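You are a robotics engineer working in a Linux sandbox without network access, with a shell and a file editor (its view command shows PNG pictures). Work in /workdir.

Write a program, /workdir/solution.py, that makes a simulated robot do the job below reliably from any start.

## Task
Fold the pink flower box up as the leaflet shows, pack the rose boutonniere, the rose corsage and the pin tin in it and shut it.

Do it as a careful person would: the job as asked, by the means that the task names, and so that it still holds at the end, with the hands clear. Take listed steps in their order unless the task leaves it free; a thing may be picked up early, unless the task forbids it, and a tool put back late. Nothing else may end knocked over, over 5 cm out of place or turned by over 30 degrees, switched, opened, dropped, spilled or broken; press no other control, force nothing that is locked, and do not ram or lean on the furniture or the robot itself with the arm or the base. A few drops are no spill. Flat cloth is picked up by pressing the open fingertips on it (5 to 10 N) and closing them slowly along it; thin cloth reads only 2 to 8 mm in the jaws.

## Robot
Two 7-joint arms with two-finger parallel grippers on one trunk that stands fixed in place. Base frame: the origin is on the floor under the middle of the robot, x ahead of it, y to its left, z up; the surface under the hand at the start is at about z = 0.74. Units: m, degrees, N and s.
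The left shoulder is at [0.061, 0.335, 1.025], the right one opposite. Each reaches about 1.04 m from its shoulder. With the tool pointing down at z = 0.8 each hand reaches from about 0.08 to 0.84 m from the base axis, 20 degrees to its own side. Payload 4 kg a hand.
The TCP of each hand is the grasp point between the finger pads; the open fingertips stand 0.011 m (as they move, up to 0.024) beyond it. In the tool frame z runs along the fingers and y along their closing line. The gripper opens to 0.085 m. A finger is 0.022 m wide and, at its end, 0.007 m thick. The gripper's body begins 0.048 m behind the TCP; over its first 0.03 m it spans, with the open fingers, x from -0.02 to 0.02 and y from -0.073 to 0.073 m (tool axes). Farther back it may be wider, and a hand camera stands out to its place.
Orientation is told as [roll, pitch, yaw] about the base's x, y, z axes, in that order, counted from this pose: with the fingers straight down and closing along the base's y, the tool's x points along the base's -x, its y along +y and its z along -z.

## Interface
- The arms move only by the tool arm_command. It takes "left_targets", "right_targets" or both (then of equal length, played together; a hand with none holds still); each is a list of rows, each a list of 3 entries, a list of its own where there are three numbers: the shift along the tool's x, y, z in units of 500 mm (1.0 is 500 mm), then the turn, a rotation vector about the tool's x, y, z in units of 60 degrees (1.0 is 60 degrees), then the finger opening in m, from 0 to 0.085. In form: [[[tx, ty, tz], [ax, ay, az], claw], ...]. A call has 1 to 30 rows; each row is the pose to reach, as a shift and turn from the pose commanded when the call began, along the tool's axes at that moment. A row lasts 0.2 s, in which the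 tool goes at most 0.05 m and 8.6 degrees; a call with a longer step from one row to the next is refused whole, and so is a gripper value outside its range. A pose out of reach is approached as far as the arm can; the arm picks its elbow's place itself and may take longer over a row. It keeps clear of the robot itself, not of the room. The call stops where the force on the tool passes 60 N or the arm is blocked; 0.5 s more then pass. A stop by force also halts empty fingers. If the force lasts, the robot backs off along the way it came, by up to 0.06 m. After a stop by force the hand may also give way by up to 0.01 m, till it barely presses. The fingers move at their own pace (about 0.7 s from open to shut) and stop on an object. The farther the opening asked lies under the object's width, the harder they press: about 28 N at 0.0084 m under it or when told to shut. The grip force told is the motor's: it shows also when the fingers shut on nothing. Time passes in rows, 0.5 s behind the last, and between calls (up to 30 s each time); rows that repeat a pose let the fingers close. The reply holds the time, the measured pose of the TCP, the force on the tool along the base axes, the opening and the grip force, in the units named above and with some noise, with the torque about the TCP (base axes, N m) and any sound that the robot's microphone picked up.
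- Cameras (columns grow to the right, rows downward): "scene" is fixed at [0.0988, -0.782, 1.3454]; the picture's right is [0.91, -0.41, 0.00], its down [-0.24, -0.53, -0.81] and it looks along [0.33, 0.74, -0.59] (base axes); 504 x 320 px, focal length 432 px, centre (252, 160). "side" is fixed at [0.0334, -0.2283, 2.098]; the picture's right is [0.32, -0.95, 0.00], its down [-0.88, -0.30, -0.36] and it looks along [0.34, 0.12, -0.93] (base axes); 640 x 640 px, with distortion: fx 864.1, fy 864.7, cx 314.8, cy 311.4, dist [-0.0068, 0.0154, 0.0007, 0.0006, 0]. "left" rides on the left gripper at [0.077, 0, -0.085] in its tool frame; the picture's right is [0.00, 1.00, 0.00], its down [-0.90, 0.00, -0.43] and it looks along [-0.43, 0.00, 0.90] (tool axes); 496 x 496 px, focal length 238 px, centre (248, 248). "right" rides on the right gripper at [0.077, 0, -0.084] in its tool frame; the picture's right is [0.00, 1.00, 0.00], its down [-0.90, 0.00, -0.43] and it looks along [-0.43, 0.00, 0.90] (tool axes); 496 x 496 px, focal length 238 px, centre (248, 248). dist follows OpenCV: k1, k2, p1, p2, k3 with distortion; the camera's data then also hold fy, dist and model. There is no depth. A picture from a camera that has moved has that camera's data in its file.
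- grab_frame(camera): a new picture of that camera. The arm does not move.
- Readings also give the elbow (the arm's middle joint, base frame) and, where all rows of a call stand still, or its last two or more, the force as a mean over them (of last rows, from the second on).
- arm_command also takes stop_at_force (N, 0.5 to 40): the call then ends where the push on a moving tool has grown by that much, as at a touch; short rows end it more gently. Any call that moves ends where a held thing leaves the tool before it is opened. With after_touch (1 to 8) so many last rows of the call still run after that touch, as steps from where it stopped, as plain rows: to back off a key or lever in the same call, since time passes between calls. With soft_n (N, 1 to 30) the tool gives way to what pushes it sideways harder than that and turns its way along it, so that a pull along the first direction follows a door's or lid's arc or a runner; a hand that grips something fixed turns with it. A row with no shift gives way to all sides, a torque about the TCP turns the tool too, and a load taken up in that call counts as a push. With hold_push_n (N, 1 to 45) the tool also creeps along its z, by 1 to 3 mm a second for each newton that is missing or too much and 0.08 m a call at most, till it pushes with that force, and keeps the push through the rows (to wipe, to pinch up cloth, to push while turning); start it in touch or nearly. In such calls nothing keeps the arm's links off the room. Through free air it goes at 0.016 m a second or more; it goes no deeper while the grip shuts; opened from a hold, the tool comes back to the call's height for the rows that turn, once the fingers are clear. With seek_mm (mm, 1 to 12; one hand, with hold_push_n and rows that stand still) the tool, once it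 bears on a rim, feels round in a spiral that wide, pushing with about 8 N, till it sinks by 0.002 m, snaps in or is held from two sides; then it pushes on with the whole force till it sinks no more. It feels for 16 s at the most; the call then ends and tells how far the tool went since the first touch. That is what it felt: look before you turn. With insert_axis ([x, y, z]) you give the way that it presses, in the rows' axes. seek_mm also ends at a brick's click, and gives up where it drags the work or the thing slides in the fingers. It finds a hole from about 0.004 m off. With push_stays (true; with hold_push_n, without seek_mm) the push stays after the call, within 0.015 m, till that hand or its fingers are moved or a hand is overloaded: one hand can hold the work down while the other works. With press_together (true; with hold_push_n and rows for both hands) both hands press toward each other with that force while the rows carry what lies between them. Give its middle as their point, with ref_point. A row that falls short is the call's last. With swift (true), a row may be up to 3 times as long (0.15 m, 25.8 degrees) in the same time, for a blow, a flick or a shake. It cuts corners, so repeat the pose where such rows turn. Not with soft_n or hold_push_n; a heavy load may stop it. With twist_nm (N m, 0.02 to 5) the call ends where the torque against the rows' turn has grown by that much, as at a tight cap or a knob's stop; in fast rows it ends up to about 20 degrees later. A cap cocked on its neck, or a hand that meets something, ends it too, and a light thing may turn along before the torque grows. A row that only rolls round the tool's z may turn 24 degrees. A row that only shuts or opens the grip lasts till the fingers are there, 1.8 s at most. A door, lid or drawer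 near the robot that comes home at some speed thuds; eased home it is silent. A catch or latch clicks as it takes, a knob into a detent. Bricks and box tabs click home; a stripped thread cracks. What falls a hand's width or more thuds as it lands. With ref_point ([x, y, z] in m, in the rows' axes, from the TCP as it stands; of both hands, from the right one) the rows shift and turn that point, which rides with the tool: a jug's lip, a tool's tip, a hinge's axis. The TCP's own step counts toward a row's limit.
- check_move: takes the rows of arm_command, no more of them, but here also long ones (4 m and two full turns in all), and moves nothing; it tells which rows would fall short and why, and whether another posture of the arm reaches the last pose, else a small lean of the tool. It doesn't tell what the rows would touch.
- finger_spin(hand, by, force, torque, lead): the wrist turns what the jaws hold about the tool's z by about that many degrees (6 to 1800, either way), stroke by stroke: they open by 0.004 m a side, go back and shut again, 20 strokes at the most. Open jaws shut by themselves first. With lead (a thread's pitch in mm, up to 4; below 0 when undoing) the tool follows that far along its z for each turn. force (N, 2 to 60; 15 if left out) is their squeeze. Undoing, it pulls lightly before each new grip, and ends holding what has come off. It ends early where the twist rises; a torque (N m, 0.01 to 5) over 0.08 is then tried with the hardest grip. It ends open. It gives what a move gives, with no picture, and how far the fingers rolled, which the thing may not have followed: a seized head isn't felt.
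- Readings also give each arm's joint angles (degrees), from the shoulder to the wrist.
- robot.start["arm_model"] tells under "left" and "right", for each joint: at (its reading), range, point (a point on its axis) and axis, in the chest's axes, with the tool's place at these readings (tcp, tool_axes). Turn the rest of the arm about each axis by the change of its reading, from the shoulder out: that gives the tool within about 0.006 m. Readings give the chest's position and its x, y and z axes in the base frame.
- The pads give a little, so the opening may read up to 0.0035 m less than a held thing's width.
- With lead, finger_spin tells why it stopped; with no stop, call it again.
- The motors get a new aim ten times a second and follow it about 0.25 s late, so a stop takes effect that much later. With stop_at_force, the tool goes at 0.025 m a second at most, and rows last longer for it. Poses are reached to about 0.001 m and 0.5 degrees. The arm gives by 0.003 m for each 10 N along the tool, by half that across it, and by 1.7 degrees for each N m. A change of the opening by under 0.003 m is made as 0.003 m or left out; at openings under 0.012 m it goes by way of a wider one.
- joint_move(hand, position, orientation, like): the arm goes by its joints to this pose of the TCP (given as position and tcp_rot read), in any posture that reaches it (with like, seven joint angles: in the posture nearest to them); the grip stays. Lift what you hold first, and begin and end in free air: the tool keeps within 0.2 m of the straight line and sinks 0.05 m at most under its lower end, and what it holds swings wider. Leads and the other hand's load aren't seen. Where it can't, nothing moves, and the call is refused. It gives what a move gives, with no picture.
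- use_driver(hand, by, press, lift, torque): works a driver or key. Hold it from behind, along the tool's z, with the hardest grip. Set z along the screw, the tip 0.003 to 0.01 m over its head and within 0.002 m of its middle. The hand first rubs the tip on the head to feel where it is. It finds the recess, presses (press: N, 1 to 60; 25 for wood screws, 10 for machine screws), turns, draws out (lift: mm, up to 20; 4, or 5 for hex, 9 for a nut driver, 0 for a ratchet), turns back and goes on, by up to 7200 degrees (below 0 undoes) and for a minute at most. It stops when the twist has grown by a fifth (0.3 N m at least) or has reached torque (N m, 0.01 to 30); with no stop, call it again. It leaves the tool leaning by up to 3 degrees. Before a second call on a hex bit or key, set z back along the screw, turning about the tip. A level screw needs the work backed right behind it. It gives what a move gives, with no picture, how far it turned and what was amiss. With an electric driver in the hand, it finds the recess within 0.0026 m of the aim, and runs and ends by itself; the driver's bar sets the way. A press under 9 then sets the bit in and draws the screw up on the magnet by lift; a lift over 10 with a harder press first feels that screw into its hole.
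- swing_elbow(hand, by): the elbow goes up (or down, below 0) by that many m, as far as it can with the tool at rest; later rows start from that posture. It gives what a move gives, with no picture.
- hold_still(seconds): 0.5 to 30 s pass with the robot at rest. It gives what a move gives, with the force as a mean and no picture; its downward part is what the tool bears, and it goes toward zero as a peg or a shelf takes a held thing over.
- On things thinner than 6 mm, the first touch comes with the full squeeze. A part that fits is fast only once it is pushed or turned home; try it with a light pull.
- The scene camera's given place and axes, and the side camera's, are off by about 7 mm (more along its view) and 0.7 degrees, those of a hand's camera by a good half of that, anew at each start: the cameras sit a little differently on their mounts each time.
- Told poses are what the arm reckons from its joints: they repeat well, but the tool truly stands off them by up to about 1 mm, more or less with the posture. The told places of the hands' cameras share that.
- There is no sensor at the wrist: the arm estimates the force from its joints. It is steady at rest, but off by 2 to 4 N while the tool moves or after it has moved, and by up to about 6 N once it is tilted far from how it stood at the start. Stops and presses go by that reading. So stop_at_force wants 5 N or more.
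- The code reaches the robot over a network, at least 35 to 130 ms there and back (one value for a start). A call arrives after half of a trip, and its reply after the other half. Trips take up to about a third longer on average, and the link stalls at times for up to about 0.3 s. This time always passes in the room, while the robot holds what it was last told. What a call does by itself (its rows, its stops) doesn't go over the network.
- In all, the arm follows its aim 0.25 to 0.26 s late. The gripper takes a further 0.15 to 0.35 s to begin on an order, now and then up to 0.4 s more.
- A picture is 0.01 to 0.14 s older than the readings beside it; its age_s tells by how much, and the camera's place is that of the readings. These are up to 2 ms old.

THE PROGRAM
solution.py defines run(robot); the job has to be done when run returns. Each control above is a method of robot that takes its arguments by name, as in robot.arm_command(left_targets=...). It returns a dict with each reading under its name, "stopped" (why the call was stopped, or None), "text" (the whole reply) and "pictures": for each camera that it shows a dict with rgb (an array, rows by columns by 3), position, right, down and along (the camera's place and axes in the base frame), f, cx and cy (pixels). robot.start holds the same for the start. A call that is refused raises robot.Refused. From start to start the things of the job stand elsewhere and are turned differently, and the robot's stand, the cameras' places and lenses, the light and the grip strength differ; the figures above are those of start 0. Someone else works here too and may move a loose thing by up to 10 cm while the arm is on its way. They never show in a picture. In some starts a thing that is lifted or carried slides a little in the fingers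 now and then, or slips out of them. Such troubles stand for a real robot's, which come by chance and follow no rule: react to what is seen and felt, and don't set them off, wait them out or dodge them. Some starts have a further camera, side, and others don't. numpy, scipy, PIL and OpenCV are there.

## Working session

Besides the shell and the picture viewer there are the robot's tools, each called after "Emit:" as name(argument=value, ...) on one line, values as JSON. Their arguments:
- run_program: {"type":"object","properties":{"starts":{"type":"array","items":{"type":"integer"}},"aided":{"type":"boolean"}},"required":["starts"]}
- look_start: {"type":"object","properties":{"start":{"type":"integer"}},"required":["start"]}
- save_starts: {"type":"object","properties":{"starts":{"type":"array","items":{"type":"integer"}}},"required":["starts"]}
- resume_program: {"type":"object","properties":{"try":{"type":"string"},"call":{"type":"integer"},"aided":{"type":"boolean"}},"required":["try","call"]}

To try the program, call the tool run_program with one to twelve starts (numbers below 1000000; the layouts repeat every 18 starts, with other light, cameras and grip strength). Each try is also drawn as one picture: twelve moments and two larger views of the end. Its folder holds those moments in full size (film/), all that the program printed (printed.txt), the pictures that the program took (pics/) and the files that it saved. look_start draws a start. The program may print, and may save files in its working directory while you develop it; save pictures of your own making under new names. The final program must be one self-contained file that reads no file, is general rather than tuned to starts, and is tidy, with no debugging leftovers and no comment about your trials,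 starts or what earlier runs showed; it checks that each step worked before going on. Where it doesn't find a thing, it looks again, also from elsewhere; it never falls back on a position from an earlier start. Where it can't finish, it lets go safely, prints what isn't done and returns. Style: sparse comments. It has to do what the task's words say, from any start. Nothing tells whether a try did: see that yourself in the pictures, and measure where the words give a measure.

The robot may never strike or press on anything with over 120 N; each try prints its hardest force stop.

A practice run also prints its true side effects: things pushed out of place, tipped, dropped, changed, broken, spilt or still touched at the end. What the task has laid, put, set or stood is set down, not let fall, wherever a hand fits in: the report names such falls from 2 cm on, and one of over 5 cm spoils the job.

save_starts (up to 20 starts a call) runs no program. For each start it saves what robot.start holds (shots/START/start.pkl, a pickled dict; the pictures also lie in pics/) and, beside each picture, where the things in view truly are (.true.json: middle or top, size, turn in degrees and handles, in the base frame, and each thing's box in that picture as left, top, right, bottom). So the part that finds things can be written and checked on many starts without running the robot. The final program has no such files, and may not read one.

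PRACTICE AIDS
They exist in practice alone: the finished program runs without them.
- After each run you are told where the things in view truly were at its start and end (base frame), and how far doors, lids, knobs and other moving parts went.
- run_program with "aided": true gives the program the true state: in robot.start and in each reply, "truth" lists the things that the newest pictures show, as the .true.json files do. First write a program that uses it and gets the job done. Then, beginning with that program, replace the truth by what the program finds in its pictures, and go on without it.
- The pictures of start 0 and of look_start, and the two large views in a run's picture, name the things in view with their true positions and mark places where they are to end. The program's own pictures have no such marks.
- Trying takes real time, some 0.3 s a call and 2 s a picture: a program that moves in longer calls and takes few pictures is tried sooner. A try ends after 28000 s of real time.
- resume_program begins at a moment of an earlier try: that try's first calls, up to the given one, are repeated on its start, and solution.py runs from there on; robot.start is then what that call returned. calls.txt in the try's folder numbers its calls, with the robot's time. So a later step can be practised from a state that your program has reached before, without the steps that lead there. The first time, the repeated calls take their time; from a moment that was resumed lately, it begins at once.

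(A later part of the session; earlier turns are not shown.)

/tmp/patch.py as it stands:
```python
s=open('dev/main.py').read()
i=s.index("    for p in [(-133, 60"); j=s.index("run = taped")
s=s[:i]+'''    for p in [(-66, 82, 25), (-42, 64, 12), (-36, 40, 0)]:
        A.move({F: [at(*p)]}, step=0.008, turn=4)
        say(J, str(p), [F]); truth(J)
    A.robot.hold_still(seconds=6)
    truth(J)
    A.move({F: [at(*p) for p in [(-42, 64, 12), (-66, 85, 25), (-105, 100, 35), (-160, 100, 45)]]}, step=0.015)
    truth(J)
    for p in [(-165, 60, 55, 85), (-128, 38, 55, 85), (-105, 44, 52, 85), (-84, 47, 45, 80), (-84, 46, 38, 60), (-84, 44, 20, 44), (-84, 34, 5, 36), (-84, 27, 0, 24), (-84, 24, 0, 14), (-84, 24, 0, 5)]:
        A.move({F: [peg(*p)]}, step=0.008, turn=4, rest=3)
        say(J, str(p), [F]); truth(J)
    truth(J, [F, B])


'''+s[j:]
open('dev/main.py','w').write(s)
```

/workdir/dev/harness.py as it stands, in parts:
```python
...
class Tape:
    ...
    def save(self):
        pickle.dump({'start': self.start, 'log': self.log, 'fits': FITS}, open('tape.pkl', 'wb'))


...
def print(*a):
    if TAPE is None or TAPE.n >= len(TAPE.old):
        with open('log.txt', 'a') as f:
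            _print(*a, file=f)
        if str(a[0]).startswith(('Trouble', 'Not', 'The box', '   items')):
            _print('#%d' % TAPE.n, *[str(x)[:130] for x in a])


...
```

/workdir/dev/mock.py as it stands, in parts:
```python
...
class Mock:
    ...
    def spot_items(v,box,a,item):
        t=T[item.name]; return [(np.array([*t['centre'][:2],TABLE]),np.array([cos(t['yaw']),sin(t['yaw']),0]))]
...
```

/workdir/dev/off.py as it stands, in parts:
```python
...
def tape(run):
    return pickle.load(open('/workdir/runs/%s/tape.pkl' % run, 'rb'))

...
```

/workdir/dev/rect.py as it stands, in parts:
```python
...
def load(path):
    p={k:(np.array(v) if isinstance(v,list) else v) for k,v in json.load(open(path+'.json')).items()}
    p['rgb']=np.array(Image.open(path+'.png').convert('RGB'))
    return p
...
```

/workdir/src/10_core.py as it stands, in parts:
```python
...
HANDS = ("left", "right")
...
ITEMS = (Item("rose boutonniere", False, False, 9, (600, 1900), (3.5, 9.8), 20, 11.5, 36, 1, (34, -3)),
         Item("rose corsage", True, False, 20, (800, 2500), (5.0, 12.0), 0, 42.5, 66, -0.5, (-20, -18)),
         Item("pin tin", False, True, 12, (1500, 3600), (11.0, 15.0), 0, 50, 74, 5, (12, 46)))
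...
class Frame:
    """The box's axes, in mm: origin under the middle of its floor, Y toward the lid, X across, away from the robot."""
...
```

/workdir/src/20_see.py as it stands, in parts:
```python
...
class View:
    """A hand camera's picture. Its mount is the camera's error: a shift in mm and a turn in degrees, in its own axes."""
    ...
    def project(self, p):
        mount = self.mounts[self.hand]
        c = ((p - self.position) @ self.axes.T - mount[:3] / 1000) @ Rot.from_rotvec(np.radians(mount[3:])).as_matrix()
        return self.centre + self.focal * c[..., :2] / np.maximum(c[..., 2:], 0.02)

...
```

```bash
cd /workdir && cat dev/harness.py && cat dev/patch.py && cat dev/calls.py && cat dev/off.py && cat dev/mock.py && ls runs | tail -40
```

```text
import pickle, os


class Tape:
    def __init__(self, robot, resume):
        self.robot, self.log, self.old, self.n = robot, [], [], 0
        self.Refused = robot.Refused
        self.start = robot.start
        self.T = {}
        if resume:
            d = pickle.load(open('/workdir/runs/%s/tape.pkl' % resume[0], 'rb'))
            self.start, self.old = d['start'], d['log'][:resume[1]]

    def __getattr__(self, name):
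        def call(**kw):
            if self.n < len(self.old):
                nm, okw, r = self.old[self.n]
                if nm != name or str(okw)[:4000] != str(kw)[:4000]:
                    if not getattr(Tape, 'warned', 0) or nm != name:
                        _print('TAPE MISMATCH at', self.n + 1, nm, name, 'of', len(self.old)); Tape.warned = 1
            else:
                try:
                    r = getattr(self.robot, name)(**kw)
                except self.Refused as e:
                    r = ('refused', str(e))
            self.n += 1
            self.log.append((name, kw, r))
            if isinstance(r, tuple):
                print('REFUSED', name, r[1][:300])
                raise self.Refused(r[1])
            if name == 'grab_frame':
                for t in r.get('truth', []):
                    self.T[t['name'].replace('pink flower box ', '')] = dict(t, call=self.n)
            extra = [l[:170] for l in r['text'].split('\n') if not l.startswith(('stops so far', 't:', 'left_', 'right_', 'chest')) and 'joints allow' not in l and l.strip() not in ('', 'taken')]
            if extra and name != 'check_move':
                print('  #%d' % self.n, *extra)
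            return r
        return call

    def save(self):
        pickle.dump({'start': self.start, 'log': self.log, 'fits': FITS}, open('tape.pkl', 'wb'))


_print = print
TAPE = None
FITS = []


def print(*a):
    if TAPE is None or TAPE.n >= len(TAPE.old):
        with open('log.txt', 'a') as f:
            _print(*a, file=f)
        if str(a[0]).startswith(('Trouble', 'Not', 'The box', '   items')):
            _print('#%d' % TAPE.n, *[str(x)[:130] for x in a])


def short(n):
    return n if n == 'lid' else ''.join(w[0] for w in n.split())


def fresh(k):
    return {n: t for n, t in TAPE.T.items() if t['call'] > TAPE.n - k}


def tell(box, k=2):
    T = fresh(k)
    b = T.get('pink flower box')
    s = ' '.join('%s=%.0f' % (short(n), t['now']) for n, t in sorted(T.items()) if abs(t.get('now', 0)) > 1.5)
    if b:
        s += ' | off %s %.1f t%s' % (np.round(box.local(b['centre'])[:2], 1), (b['yaw'] + 90 - box.heading + 90) % 180 - 90, b['tilt'])
    return s


def say(job, tag, hands=HANDS):
    A = job.arms
    print('#%d' % TAPE.n, tag, *['%s %s F%s g%.1f' % (h[0], np.round(job.tip(h), 1), np.round(job.box.M.T @ A.force(h), 1), A.gap(h) * 1000) for h in hands])


def peek(job, *cams):
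    for c in cams or ('side',):
        try:
            TAPE.grab_frame(camera=c)
        except TAPE.Refused:
            pass
    print('   #%d T' % TAPE.n, tell(job.box, len(cams) or 1))


_fit_box = fit_box


def fit_box(views, box, angles, free=(), mounts=None):
    r = _fit_box(views, box, angles, free, mounts)
    FITS.append((TAPE.n, len(views), box.origin, box.heading, angles, free, r[0].origin, r[0].heading, r[1], r[2], dict(views[0].mounts)))
    print('  #%d fit%d %.2f' % (TAPE.n, len(views), r[2]), np.round(r[0].origin[:2], 3), '%.1f' % r[0].heading,
          *['%s=%.0f' % (n if isinstance(n, str) else n[0][0] + '-+'[n[1] > 0], r[1][n]) for n in free], '| T', tell(r[0], min(2, len(views))),
          *([np.round(m, 1) for m in mounts.values()] if mounts else []))
    return r


_shows_out = View.shows_out


def shows_out(self, box, angles, rival):
    folded = cv2.dilate(self.silhouette(box, slabs(angles).values()), np.ones((7, 7), np.uint8))
    region = (self.silhouette(box, slabs({**angles, **rival}).values()) > folded) & (self.clear > 0)
    print('  #%d out %d/%d | T' % (TAPE.n, self.pink[region].sum(), region.sum()), tell(box, 1))
    return _shows_out(self, box, angles, rival)


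View.shows_out = shows_out
_spot_items = spot_items


def spot_items(view, box, angles, item):
    r = _spot_items(view, box, angles, item)
    t = TAPE.T.get(item.name)
    if r:
        print('  #%d spot' % TAPE.n, view.hand, *['%s %.0f' % (np.round(p[:2], 3), bearing(a)) for p, a in r], '| T', t and (t['centre'], t['yaw'], t['tilt']))
    return r


_plan_slide = plan_slide


def plan_slide(ground, box, shoulders):
    r = _plan_slide(ground, box, shoulders)
    if r:
        print('  plan', np.round(r[-1].origin[:2], 3), r[-1].heading, len(r), 'edge %.3f' % ground.edge)
    return r


_attempt = Job.attempt


def attempt(self, name, step):
    print('#%d t=%.0f' % (TAPE.n, self.arms.last['t']), name)
    ok = _attempt(self, name, step)
    if name.startswith(('packing', 'shutting')):
        print('   items', *['%s %s t%s' % (i.name[5:9], np.round(self.box.local(TAPE.T[i.name]['centre'])), TAPE.T[i.name]['tilt']) for i in ITEMS if i.name in fresh(4)])
    if STOP and name.startswith(STOP):
        raise SystemExit
    return ok


Job.attempt = attempt
_run = run


def run(robot):
    global TAPE
    np.set_printoptions(suppress=True, linewidth=200)
    TAPE = Tape(robot, RESUME)
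    try:
        _run(TAPE)
    except SystemExit:
        pass
    finally:
        TAPE.save()


def exp(job):
    A = job.arms
    k = int(os.getcwd().split('start')[-1]) // 18
    for hand in HANDS:
        A.lift(hand, HIGH)
    job.survey(LOOKOUTS[1], A.swing)
    item = ITEMS[1]
    hand = 'left'
    off, turn, z, seq = {5: (16, 0, 8, np.arange(38.4, 15, -3.2)), 6: (0, 90, 8, np.arange(70, 40, -3.2)), 7: (9, 0, 1, (49, 45.8, 42.6, 39.4)),
                         4: (0, 0, 1, (48, 39.4)), 2: (9, 0, 1, (48, 39.4)), 3: (0, 0, 2.5, (48, 38.5))}[k]
    _print(off, turn, z, A.squeeze(hand))
    for rep in range(5):
        t = TAPE.T[item.name]
        axis = np.array([cos(t['yaw']), sin(t['yaw']), 0])
        spot = np.array([*t['centre'][:2], TABLE]) + axis * off / 1000 * (-1) ** rep
        R = min((aim(-UP, rot(UP, turn) @ axis * e) for e in (1, -1)), key=lambda R: abs(A.chain[hand].roll(spot, R)))
        p = spot + UP * (z / 1000 + tip_length(item.width / 1000))
        A.grip(hand, 0.084 if turn else 0.066)
        A.travel(hand, p + 0.06 * UP, R)
        A.move({hand: [(p, R, A.claw[hand])]}, step=0.015, rest=1)
        g = []
        for c in seq:
            A.claw[hand] = c / 1000
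            A.move({hand: [(p, R, c / 1000)]})
            g.append('| %.1f %.1f/%.1f' % (c, A.gap(hand) * 1000, A.squeeze(hand)))
            if A.squeeze(hand) > 3:
                break
        A.last = TAPE.hold_still(seconds=1)
        g.append('%.1f/%.1f' % (A.gap(hand) * 1000, A.squeeze(hand)))
        A.shift(hand, 0.015 * UP, rest=1)
        job.look(hand)
        _print(*g[-3:], 'up %.1f/%.1f' % (A.gap(hand) * 1000, A.squeeze(hand)), TAPE.T[item.name]['centre'][2], TAPE.T[item.name]['tilt'])
        if TAPE.T[item.name]['centre'][2] > 0.76:
            A.shift(hand, -0.015 * UP, step=0.008, rest=1)
        A.grip(hand, 0.084 if turn else 0.066)
        A.shift(hand, 0.05 * UP)
        job.look(hand)


Job.steps = lambda self: [('exp', lambda: exp(self))]
import sys
exec(open('dev/off.py').read())
d=tape(sys.argv[1]); a,b=map(int,sys.argv[2:4])
for n,(name,kw,r) in enumerate(d['log'],1):
    if a<=n<=b and isinstance(r,dict):
        f=[f for f in d['fits'] if f[0]<=n][-1]; box=Frame(f[6],f[7])
        s='#%d %s t%.1f '%(n,name[:4],r.get('t',0))
        if name!='grab_frame':
            for h in HANDS:
                if name!='arm_command' or h+'_targets' in kw or len(sys.argv)>4:
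                    R=from_rpy(r[h+'_tcp_rot']); g=r[h+'_finger_gap']
                    s+='%s(%d) %s F%s g%.1f  '%(h[0],len(kw.get(h+'_targets',[])),np.round(box.local(np.array(r[h+'_position'])+R[:,2]*tip_length(g)),1),np.round(box.M.T@r[h+'_wrist_force'],1),g*1000)
        print(s,r.get('stopped') or '')
import pickle, json, glob, time
from PIL import Image
exec(''.join(open(f).read() for f in sorted(glob.glob('/workdir/src/*.py'))))
np.set_printoptions(suppress=True, precision=2, linewidth=200)

def tape(run):
    return pickle.load(open('/workdir/runs/%s/tape.pkl' % run, 'rb'))

def frames(run):
    out = []
    for n, (name, kw, r) in enumerate(tape(run)['log']):
        if name == 'grab_frame':
            out.append((n + 1, kw['camera'], r['pictures'][kw['camera']], {t['name'].replace('pink flower box ', ''): t for t in r.get('truth', [])}))
    return out

def exact(T, guess):
    P = {'pink flower box': (0, 0), 'back wall': (0, 110.7), 'lid': (0, 216.25), 'lid flap': (0, 317.2), 'front wall': (0, -110.55), 'wall top': (0, -142.85)}
    P = {k: v for k, v in P.items() if k in T and abs(T[k]['centre'][2] - 0.7415) < 0.002}
    f = lambda x: np.concatenate([(Frame([x[0], x[1], TABLE], x[2]).point((*v, 0)) - T[k]['centre'])[:2] * 1000 for k, v in P.items()] + [[(x[2] - guess.heading) * 0.01]])
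    x = least_squares(f, [*guess.origin[:2], guess.heading]).x
    return Frame([x[0], x[1], TABLE], x[2])
import sys
exec(open('dev/off.py').read())
class Mock:
    class Refused(Exception): pass
    def __init__(s,start):
        s.start=start; s.r=dict(start); s.t=0; s.n=0; s.pics=0
        s.chain={h:Chain(start,h) for h in HANDS}
        s.P={h:(np.array(start[h+'_position']),from_rpy(start[h+'_tcp_rot'])) for h in HANDS}
        s.g={h:0.085 for h in HANDS}; s.warn=set(); s.step=''
    def reply(s):
        s.n+=1
        r={'stopped':None,'text':'','t':s.t}
        for h in HANDS:
            r[h+'_position']=s.P[h][0]; r[h+'_tcp_rot']=to_rpy(s.P[h][1]); r[h+'_finger_gap']=s.g[h]+(0.008 if s.step.startswith('pack') and s.g[h]>0.001 else 0); r[h+'_wrist_force']=[0,0,0]
        return r
    def arm_command(s,**k):
        new={}
        for h in HANDS:
            rows=k.get(h+'_targets')
            if not rows: continue
            assert len(rows)<=30
            p,R=s.P[h]; lp,lR=p,R
            for t,a,c in rows:
                q=p+R@np.array(t)*0.5; S=R@Rot.from_rotvec(np.array(a)*math.radians(60)).as_matrix()
                assert np.linalg.norm(q-lp)<0.05 and np.degrees(Rot.from_matrix(lR.T@S).magnitude())<8.6
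                e=np.linalg.norm(s.chain[h].wrist(q,S)); ro=s.chain[h].roll(q,S)
                if e>0.722 or e<0.262: s.warn.add((s.step,h,'ext',round(e,2)))
                if abs(ro)>163 and s.n>8: s.warn.add((s.step,h,'roll',round(ro,-1)))
                lp,lR=q,S
            s.P[h]=lp,lR; s.g[h]=c; n=len(rows)
        s.t+=n*0.2+0.65
        return s.reply()
    def joint_move(s,hand,position,orientation,like):
        s.P[hand]=np.array(position),from_rpy(orientation); return s.reply()
    def hold_still(s,seconds): s.t+=seconds; return s.reply()
    def grab_frame(s,camera): s.pics+=1; return {'pictures':s.start['pictures']}
GOAL={2:(0.45,0.08,-90),16:(0.48,0.18,-96),6:(0.39,0,90)}
for st in range(18):
    start=pickle.load(open('shots/%d/start.pkl'%st,'rb'))
    T={}
    for f in glob.glob(f'shots/{st}/pics/*.true.json'): T.update({t['name']:t for t in json.load(open(f))['things']})
    b=T['pink flower box']; l=T.get('pink flower box lid') or T.get('pink flower box back wall')
    box0=Frame([*b['centre'][:2],TABLE],bearing(np.array(l['centre'])-b['centre']))
    m=Mock(start)
    search_box=lambda views,near,a,h: box0 if J.box is None else J.box
    fit_box=lambda v,box,a,free=(),mounts=None:(box,a,1.0)
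    View.shows_out=lambda *a: np.array([0,100])
    View.__init__=lambda *a:None
    class Ground:
        def __init__(s,*a): s.edge=min(0.36,box0.origin[0]-0.16)
        def room(s,p): return np.full(np.shape(p)[:-1],100.)
    def spot_items(v,box,a,item):
        t=T[item.name]; return [(np.array([*t['centre'][:2],TABLE]),np.array([cos(t['yaw']),sin(t['yaw']),0]))]
    Job.push_edge=lambda s,h,i,n,f:(s.nudge(h,i*5),True)[1]
    Job.bear=lambda *a:None
    Job.force=lambda *a:np.array([0,0,10.])
    J=Job(m)
    for name,step in J.steps():
        m.step=name; step()
    print(st,J.box.origin[:2],round(J.box.heading),m.n,m.pics,round(m.t),sorted(m.warn))
035_start4
035_start9
036_start0
037_start0
038_start0
039_start0
040_start0
041_start0
042_start22
042_start4
042_start40
042_start58
042_start76
042_start94
043_start112
043_start130
043_start22
043_start4
043_start40
043_start58
043_start76
043_start94
044_start15
044_start17
044_start19
044_start21
044_start24
044_start26
044_start27
044_start28
044_start31
044_start35
045_start76
045_start94
046_start112
046_start130
046_start40
046_start58
046_start76
046_start94
```

View /workdir/start0/pics/000_side.png

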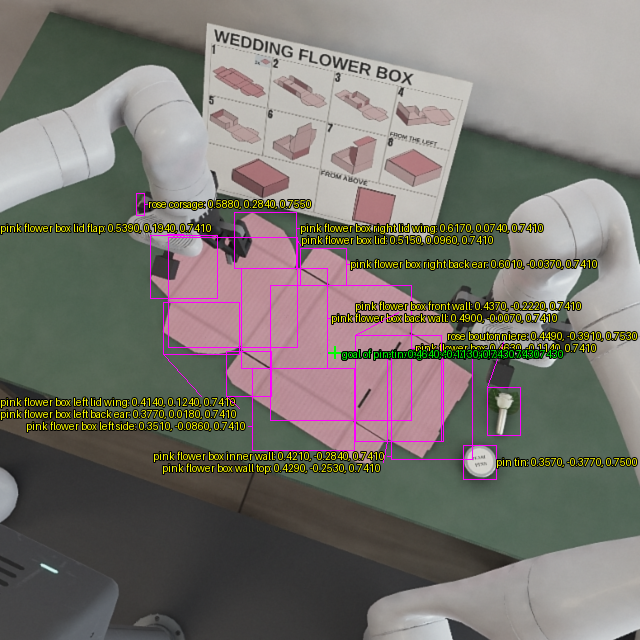

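```bash
cd /workdir && cat runs/046_start112/printed.txt | head -30; ls runs/046_start112/pics | head -30; cat dev/show.py; python3 - <<'E'
import json,glob
for f in sorted(glob.glob('shots/0/pics/*.true.json'))[:4]:
    for t in json.load(open(f))['things']:
        if 'box' not in t['name']: print(f,t)
E
```

```text
0 90 8 35.4
| 50.8 51.2/0.0 | 47.6 48.8/4.0 48.8/3.6 up 48.8/4.2 0.769 0
| 50.8 51.2/0.1 | 47.6 49.2/3.6 49.2/3.6 up 49.2/4.1 0.769 0
| 50.8 51.2/0.1 | 47.6 49.2/3.7 49.2/4.0 up 49.2/3.5 0.77 0
| 50.8 51.2/0.1 | 47.6 49.2/3.5 49.2/3.4 up 49.2/2.9 0.769 0
| 50.8 50.8/0.2 | 47.6 49.2/3.5 49.2/3.3 up 49.2/3.2 0.769 0
#98 The box is folded, packed and shut.
000_left.json
000_left.png
000_right.json
000_right.png
000_scene.json
000_scene.png
000_side.json
000_side.png
009_left.json
009_left.png
010_right.json
010_right.png
028_left.json
028_left.png
033_left.json
033_left.png
050_left.json
050_left.png
055_left.json
055_left.png
072_left.json
072_left.png
077_left.json
077_left.png
093_left.json
093_left.png
098_left.json
098_left.png
115_left.json
115_left.png
import sys
from PIL import Image
run=sys.argv[1]; ims=[]
for n in sys.argv[2:]:
    crop=None
    if ':' in n:
        n,c=n.split(':'); crop=list(map(int,c.split(',')))
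    im=Image.open('runs/%s/%s.png'%(run,n if '/' in n else 'pics/'+n)).convert('RGB')
    if crop: im=im.crop(crop)
    ims.append(im.resize((int(im.width*500/im.height),500),Image.LANCZOS))
W=Image.new('RGB',(sum(i.width for i in ims),500)); x=0
for im in ims: W.paste(im,(x,0)); x+=im.width
W.save('/tmp/a.png')
shots/0/pics/000_left.true.json {'name': 'rose boutonniere', 'centre': [0.449, -0.391, 0.753], 'size': [0.077, 0.053, 0.031], 'yaw': 7.0, 'tilt': 3, 'foot_top_z': [0.736, 0.771]}
shots/0/pics/000_left.true.json {'name': 'rose corsage', 'centre': [0.588, 0.284, 0.755], 'size': [0.09, 0.046, 0.029], 'yaw': 21.0, 'tilt': 0, 'foot_top_z': [0.74, 0.769], 'box': [339, 243, 368, 285]}
shots/0/pics/000_left.true.json {'name': 'pin tin', 'centre': [0.357, -0.377, 0.75], 'size': [0.05, 0.05, 0.02], 'yaw': -62.0, 'tilt': 0, 'foot_top_z': [0.74, 0.76]}
shots/0/pics/000_right.true.json {'name': 'rose boutonniere', 'centre': [0.449, -0.391, 0.753], 'size': [0.077, 0.053, 0.031], 'yaw': 7.0, 'tilt': 3, 'foot_top_z': [0.736, 0.771], 'box': [198, 169, 228, 213]}
shots/0/pics/000_right.true.json {'name': 'rose corsage', 'centre': [0.588, 0.284, 0.755], 'size': [0.09, 0.046, 0.029], 'yaw': 21.0, 'tilt': 0, 'foot_top_z': [0.74, 0.769]}
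shots/0/pics/000_right.true.json {'name': 'pin tin', 'centre': [0.357, -0.377, 0.75], 'size': [0.05, 0.05, 0.02], 'yaw': -62.0, 'tilt': 0, 'foot_top_z': [0.74, 0.76], 'box': [199, 116, 231, 151]}
shots/0/pics/000_scene.true.json {'name': 'rose boutonniere', 'centre': [0.449, -0.391, 0.753], 'size': [0.077, 0.053, 0.031], 'yaw': 7.0, 'tilt': 3, 'foot_top_z': [0.736, 0.771], 'box': [325, 250, 368, 277]}
shots/0/pics/000_scene.true.json {'name': 'rose corsage', 'centre': [0.588, 0.284, 0.755], 'size': [0.09, 0.046, 0.029], 'yaw': 21.0, 'tilt': 0, 'foot_top_z': [0.74, 0.769], 'box': [239, 80, 267, 97]}
shots/0/pics/000_scene.true.json {'name': 'pin tin', 'centre': [0.357, -0.377, 0.75], 'size': [0.05, 0.05, 0.02], 'yaw': -62.0, 'tilt': 0, 'foot_top_z': [0.74, 0.76], 'box': [279, 261, 309, 291]}
shots/0/pics/000_side.true.json {'name': 'rose boutonniere', 'centre': [0.449, -0.391, 0.753], 'size': [0.077, 0.053, 0.031], 'yaw': 7.0, 'tilt': 3, 'foot_top_z': [0.736, 0.771], 'box': [487, 387, 520, 435]}
shots/0/pics/000_side.true.json {'name': 'rose corsage', 'centre': [0.588, 0.284, 0.755], 'size': [0.09, 0.046, 0.029], 'yaw': 21.0, 'tilt': 0, 'foot_top_z': [0.74, 0.769], 'box': [136, 193, 144, 215]}
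shots/0/pics/000_side.true.json {'name': 'pin tin', 'centre': [0.357, -0.377, 0.75], 'size': [0.05, 0.05, 0.02], 'yaw': -62.0, 'tilt': 0, 'foot_top_z': [0.74, 0.76], 'box': [463, 445, 496, 479]}
```

```bash
cd /workdir && python3 dev/show.py 046_start112 028_left:150,150,350,400 033_left:150,150,350,400 009_left; ls runs/046_start112 runs/046_start112/film
```

```text
runs/046_start112:
calls.txt
film
film.png
log.txt
pics
printed.txt
solution.py
tape.pkl

runs/046_start112/film:
00_0s.png
01_22s.png
02_33s.png
03_44s.png
04_55s.png
05_66s.png
06_78s.png
07_88s.png
08_100s.png
09_113s.png
10_126s.png
11_139s.png
```

View /tmp/a.png

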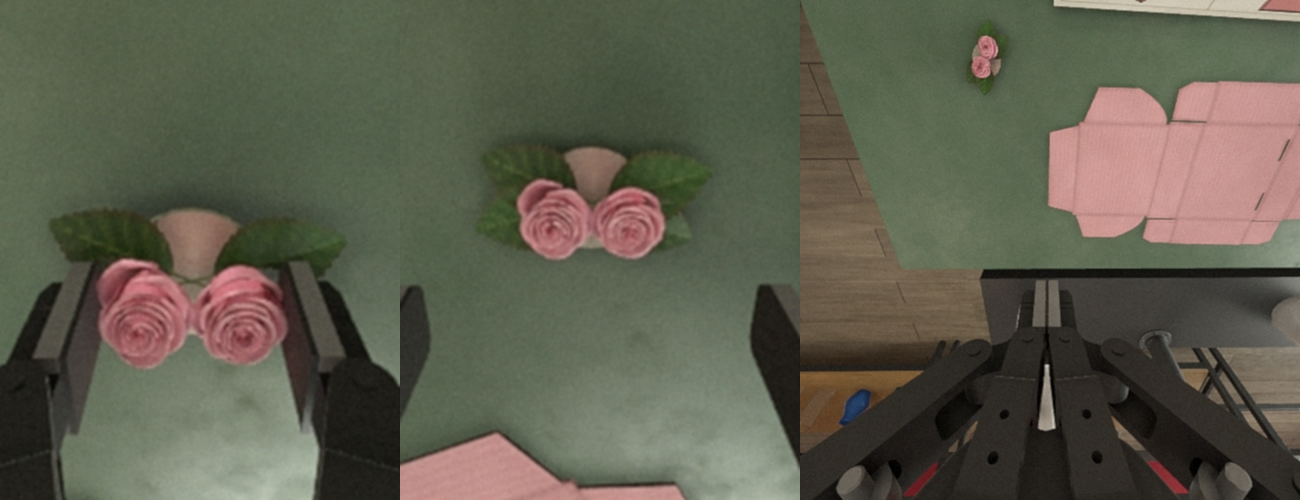

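```bash
cd /workdir && grep -n -A12 "corsage" runs/044_start15/log.txt | cut -c1-200 | head -40; ls runs/044_start15/pics | grep png | tr '\n' ' '; tail -30 runs/044_start15/solution.py
```

```text
13:#48 t=89 packing rose corsage
14-  #53 spot left [0.782 0.218] -38 | T ([0.78, 0.219, 0.755], 145.0, 0)
15:Trouble in packing rose corsage: the rose corsage isn't where it was
16-  #64 fit2 0.99 [ 0.568 -0.055] 108.2 | T  | off [-1.3 -0.1] -0.2 t0
17-  #68 spot left [0.781 0.218] 143 | T ([0.78, 0.219, 0.755], 145.0, 0)
18:Trouble in packing rose corsage: the rose corsage isn't where it was
19-  #79 fit2 0.99 [ 0.568 -0.055] 108.2 | T  | off [-1.1 -0.3] -0.2 t0
20-  #83 spot left [0.781 0.218] 142 | T ([0.78, 0.219, 0.755], 145.0, 0)
21:Trouble in packing rose corsage: the rose corsage isn't where it was
22-  #94 fit2 0.98 [ 0.568 -0.056] 108.2 | T  | off [-1.2 -0.1] -0.2 t0
23-  #98 spot left [0.781 0.217] 143 | T ([0.78, 0.219, 0.755], 145.0, 0)
24:Trouble in packing rose corsage: the rose corsage isn't where it was
25-   items bout [ 34. -20.  16.] t3 cors [287. 195.  15.] t0 in [-202. -243.   10.] t0
26:Not done: packing rose corsage, packing pin tin
000_left.png 000_right.png 000_scene.png 000_side.png 009_left.png 010_right.png 014_left.png 015_right.png 017_left.png 021_right.png 027_left.png 028_right.png 032_left.png 033_right.png 038_right.png 052_left.png 053_right.png 059_right.png 065_left.png 066_right.png 071_left.png 079_left.png 080_right.png 083_left.png 084_right.png 089_left.png 096_left.png 097_right.png 100_left.png 101_right.png 106_left.png 113_left.png 114_right.png 117_left.png 118_right.png 123_left.png Job.attempt = attempt
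_run = run


def run(robot):
    global TAPE
    np.set_printoptions(suppress=True, linewidth=200)
    TAPE = Tape(robot, RESUME)
    try:
        _run(TAPE)
    except SystemExit:
        pass
    finally:
        TAPE.save()


def flat_pack(job, item):
    try:
        Job.pack(job, item)
    except Trouble as t:
        if 'held' not in str(t) and 'slipped' not in str(t):
            raise
        hand = job.arms.carrier
        _print('SLIP', item.name, np.round(job.tip(hand)), str(t)[:30])
        job.rise(hand, 150)
        job.look(hand)
        job.arms.carrier = None


Job.steps = lambda self: [('find', self.find_blank)] + [('packing ' + i.name, partial(flat_pack, self, i)) for i in ITEMS]
```

```bash
cd /workdir && python3 dev/show.py 044_start15 065_left 071_left 083_left
```

```text
(no output)
```

View /tmp/a.png

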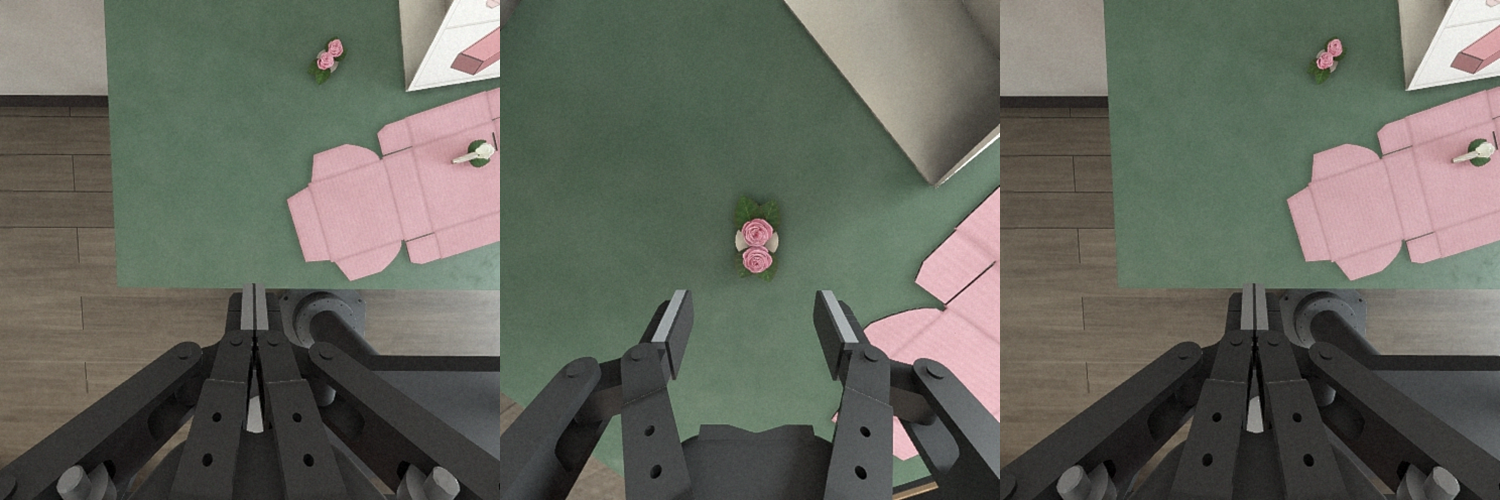

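```bash
cd /workdir && cat > dev/data.py <<'E'
exec(open('/workdir/dev/off.py').read())
import os
def samples(pattern, names=None):
    """(run, call, view, box, angles, truth) for hand pictures that show an item."""
    for d in sorted(glob.glob('/workdir/runs/' + pattern)):
        if not os.path.exists(d + '/tape.pkl'): continue
        run = os.path.basename(d); t = tape(run)
        fits = t.get('fits') or []
        if not fits or len(fits[0]) < 11: continue
        for n, (name, kw, r) in enumerate(t['log'], 1):
            if name != 'grab_frame' or kw['camera'] not in HANDS or not isinstance(r, dict): continue
            f = [f for f in fits if f[0] <= n and f[9] > 0.5]
            if not f: continue
            f = f[-1]
            T = {x['name']: x for x in r.get('truth', [])}
            yield run, n, View(r['pictures'][kw['camera']], kw['camera'], f[10]), Frame(f[6], f[7]), f[8], T
E
cat > dev/t6.py <<'E'
exec(open('/workdir/dev/data.py').read())
for run,n,v,box,ang,T in samples('044_start15'):
    if n in (59,):
        pass
    if 'rose corsage' in T and v.position[2]<1.0:
        c=v.project(np.array(T['rose corsage']['centre'])).astype(int)
        print(n,c,spot_items(v,box,ang,ITEMS[1]))
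        sl=np.s_[c[1]-60:c[1]+60,c[0]-60:c[0]+60]
        im=np.hstack([v.rgb[sl],np.dstack([v.pink[sl]*255,v.leaf[sl]*255,v.green[sl]*120]),np.dstack([np.clip(v.hue[sl]*128+128,0,255)]*3)])
        Image.fromarray(np.uint8(np.clip(im,0,255))).resize((1440,480),Image.NEAREST).save('/tmp/a.png'); break
E
python3 dev/t6.py
```

```text
30 [-850 -218] []
```

View /tmp/a.png

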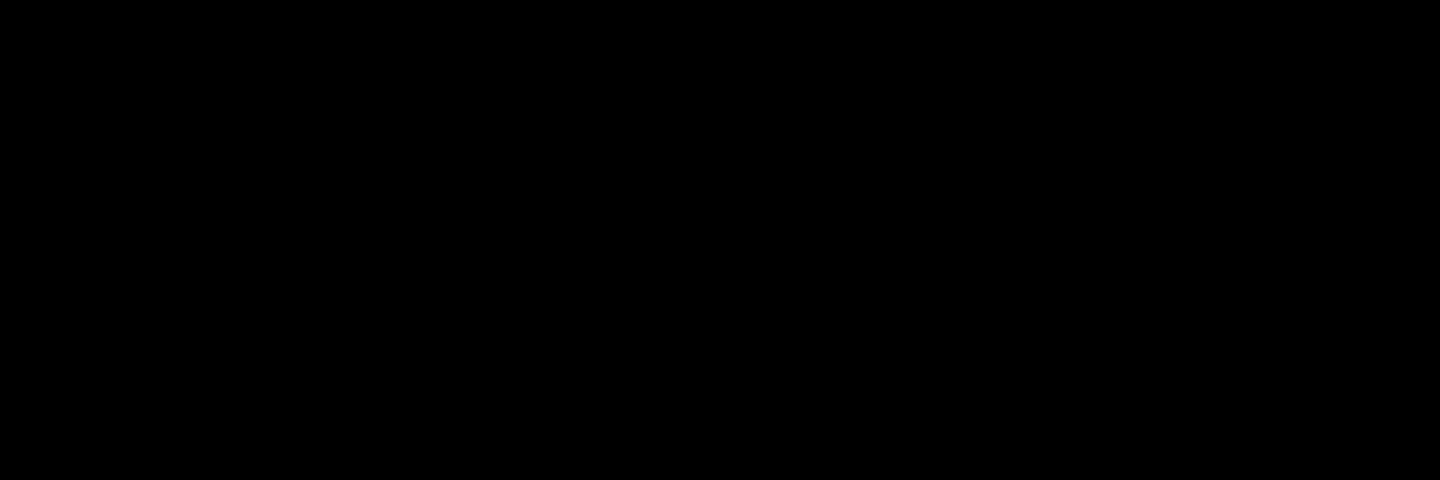

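```bash
cd /workdir && sed -i "s/if 'rose corsage' in T and v.position\[2\]<1.0:/if 'rose corsage' in T and v.position[2]<1.0 and n>53:/; s/resize((1440,480)/resize((1080,360)/" dev/t6.py && python3 dev/t6.py
```

```text
57 [255 242] []
```

View /tmp/a.png

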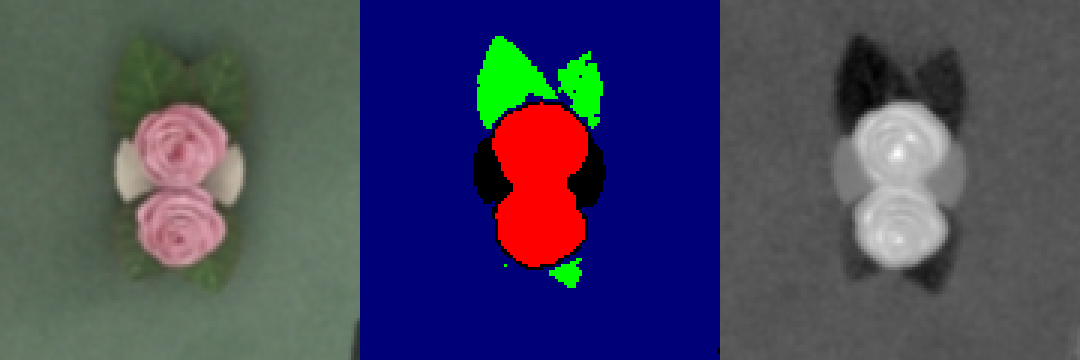

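```bash
cd /workdir && cat > dev/t7.py <<'E'
exec(open('/workdir/dev/off.py').read())
ims=[]
for st in range(18):
    start=pickle.load(open('shots/%d/start.pkl'%st,'rb'))
    T={}
    for f in glob.glob(f'shots/{st}/pics/*.true.json'): T.update({t['name']:t for t in json.load(open(f))['things']})
    print(st,'box',T['pink flower box']['centre'][:2],*[(i.name[5:9],T[i.name]['centre'][:2]) for i in ITEMS if i.name in T], [n for n in T if 'flower box' not in n and n not in [i.name for i in ITEMS]])
E
python3 dev/t7.py; python3 dev/show.py 044_start15 film/04_* 2>/dev/null; ls runs/044_start15/film; cp runs/044_start15/film/05_* /tmp/a.png
```

```text
0 box [0.463, -0.114] ('bout', [0.449, -0.391]) ('cors', [0.588, 0.284]) ('in', [0.357, -0.377]) []
1 box [0.556, 0.029] ('bout', [0.534, -0.244]) ('cors', [0.67, 0.513]) ('in', [0.437, -0.273]) []
2 box [0.525, 0.008] ('bout', [0.529, -0.336]) ('cors', [0.582, 0.376]) ('in', [0.44, -0.34]) []
3 box [0.612, -0.086] ('bout', [0.614, -0.345]) ('cors', [0.554, 0.343]) ('in', [0.463, -0.372]) []
4 box [0.4, -0.045] ('bout', [0.478, -0.348]) ('cors', [0.573, 0.391]) ('in', [0.27, -0.434]) []
5 box [0.374, 0.155] ('bout', [0.636, -0.195]) ('cors', [0.452, 0.417]) ('in', [0.405, -0.307]) []
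6 box [0.377, -0.125] ('bout', [0.381, -0.398]) ('cors', [0.657, 0.313]) ('in', [0.47, -0.344]) []
7 box [0.395, -0.091] ('bout', [0.52, -0.277]) ('cors', [0.495, 0.359]) ('in', [0.37, -0.368]) []
8 box [0.411, -0.052] ('bout', [0.519, -0.305]) ('cors', [0.341, 0.386]) ('in', [0.298, -0.32]) []
9 box [0.34, -0.202] ('bout', [0.489, -0.494]) ('cors', [0.322, 0.243]) ('in', [0.586, -0.463]) []
10 box [0.511, -0.169] ('bout', [0.711, -0.424]) ('cors', [0.557, 0.231]) ('in', [0.562, -0.546]) []
11 box [0.562, -0.049] ('bout', [0.561, -0.289]) ('cors', [0.566, 0.363]) ('in', [0.578, -0.418]) []
12 box [0.418, 0.051] ('bout', [0.586, -0.239]) ('cors', [0.457, 0.427]) ('in', [0.352, -0.442]) []
13 box [0.437, -0.073] ('bout', [0.556, -0.389]) ('cors', [0.459, 0.35]) ('in', [0.297, -0.38]) []
14 box [0.579, -0.064] ('bout', [0.45, -0.332]) ('cors', [0.554, 0.435]) ('in', [0.627, -0.435]) []
15 box [0.567, -0.056] ('bout', [0.558, -0.303]) ('cors', [0.78, 0.219]) ('in', [0.452, -0.349]) []
16 box [0.527, 0.234] ('bout', [0.594, -0.198]) ('cors', [0.446, 0.52]) ('in', [0.499, -0.212]) []
17 box [0.61, 0.078] ('bout', [0.724, -0.297]) ('cors', [0.718, 0.47]) ('in', [0.8, -0.382]) []
00_0s.png
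01_22s.png
02_35s.png
03_49s.png
04_62s.png
05_74s.png
06_86s.png
07_98s.png
08_111s.png
09_127s.png
10_145s.png
11_161s.png
```

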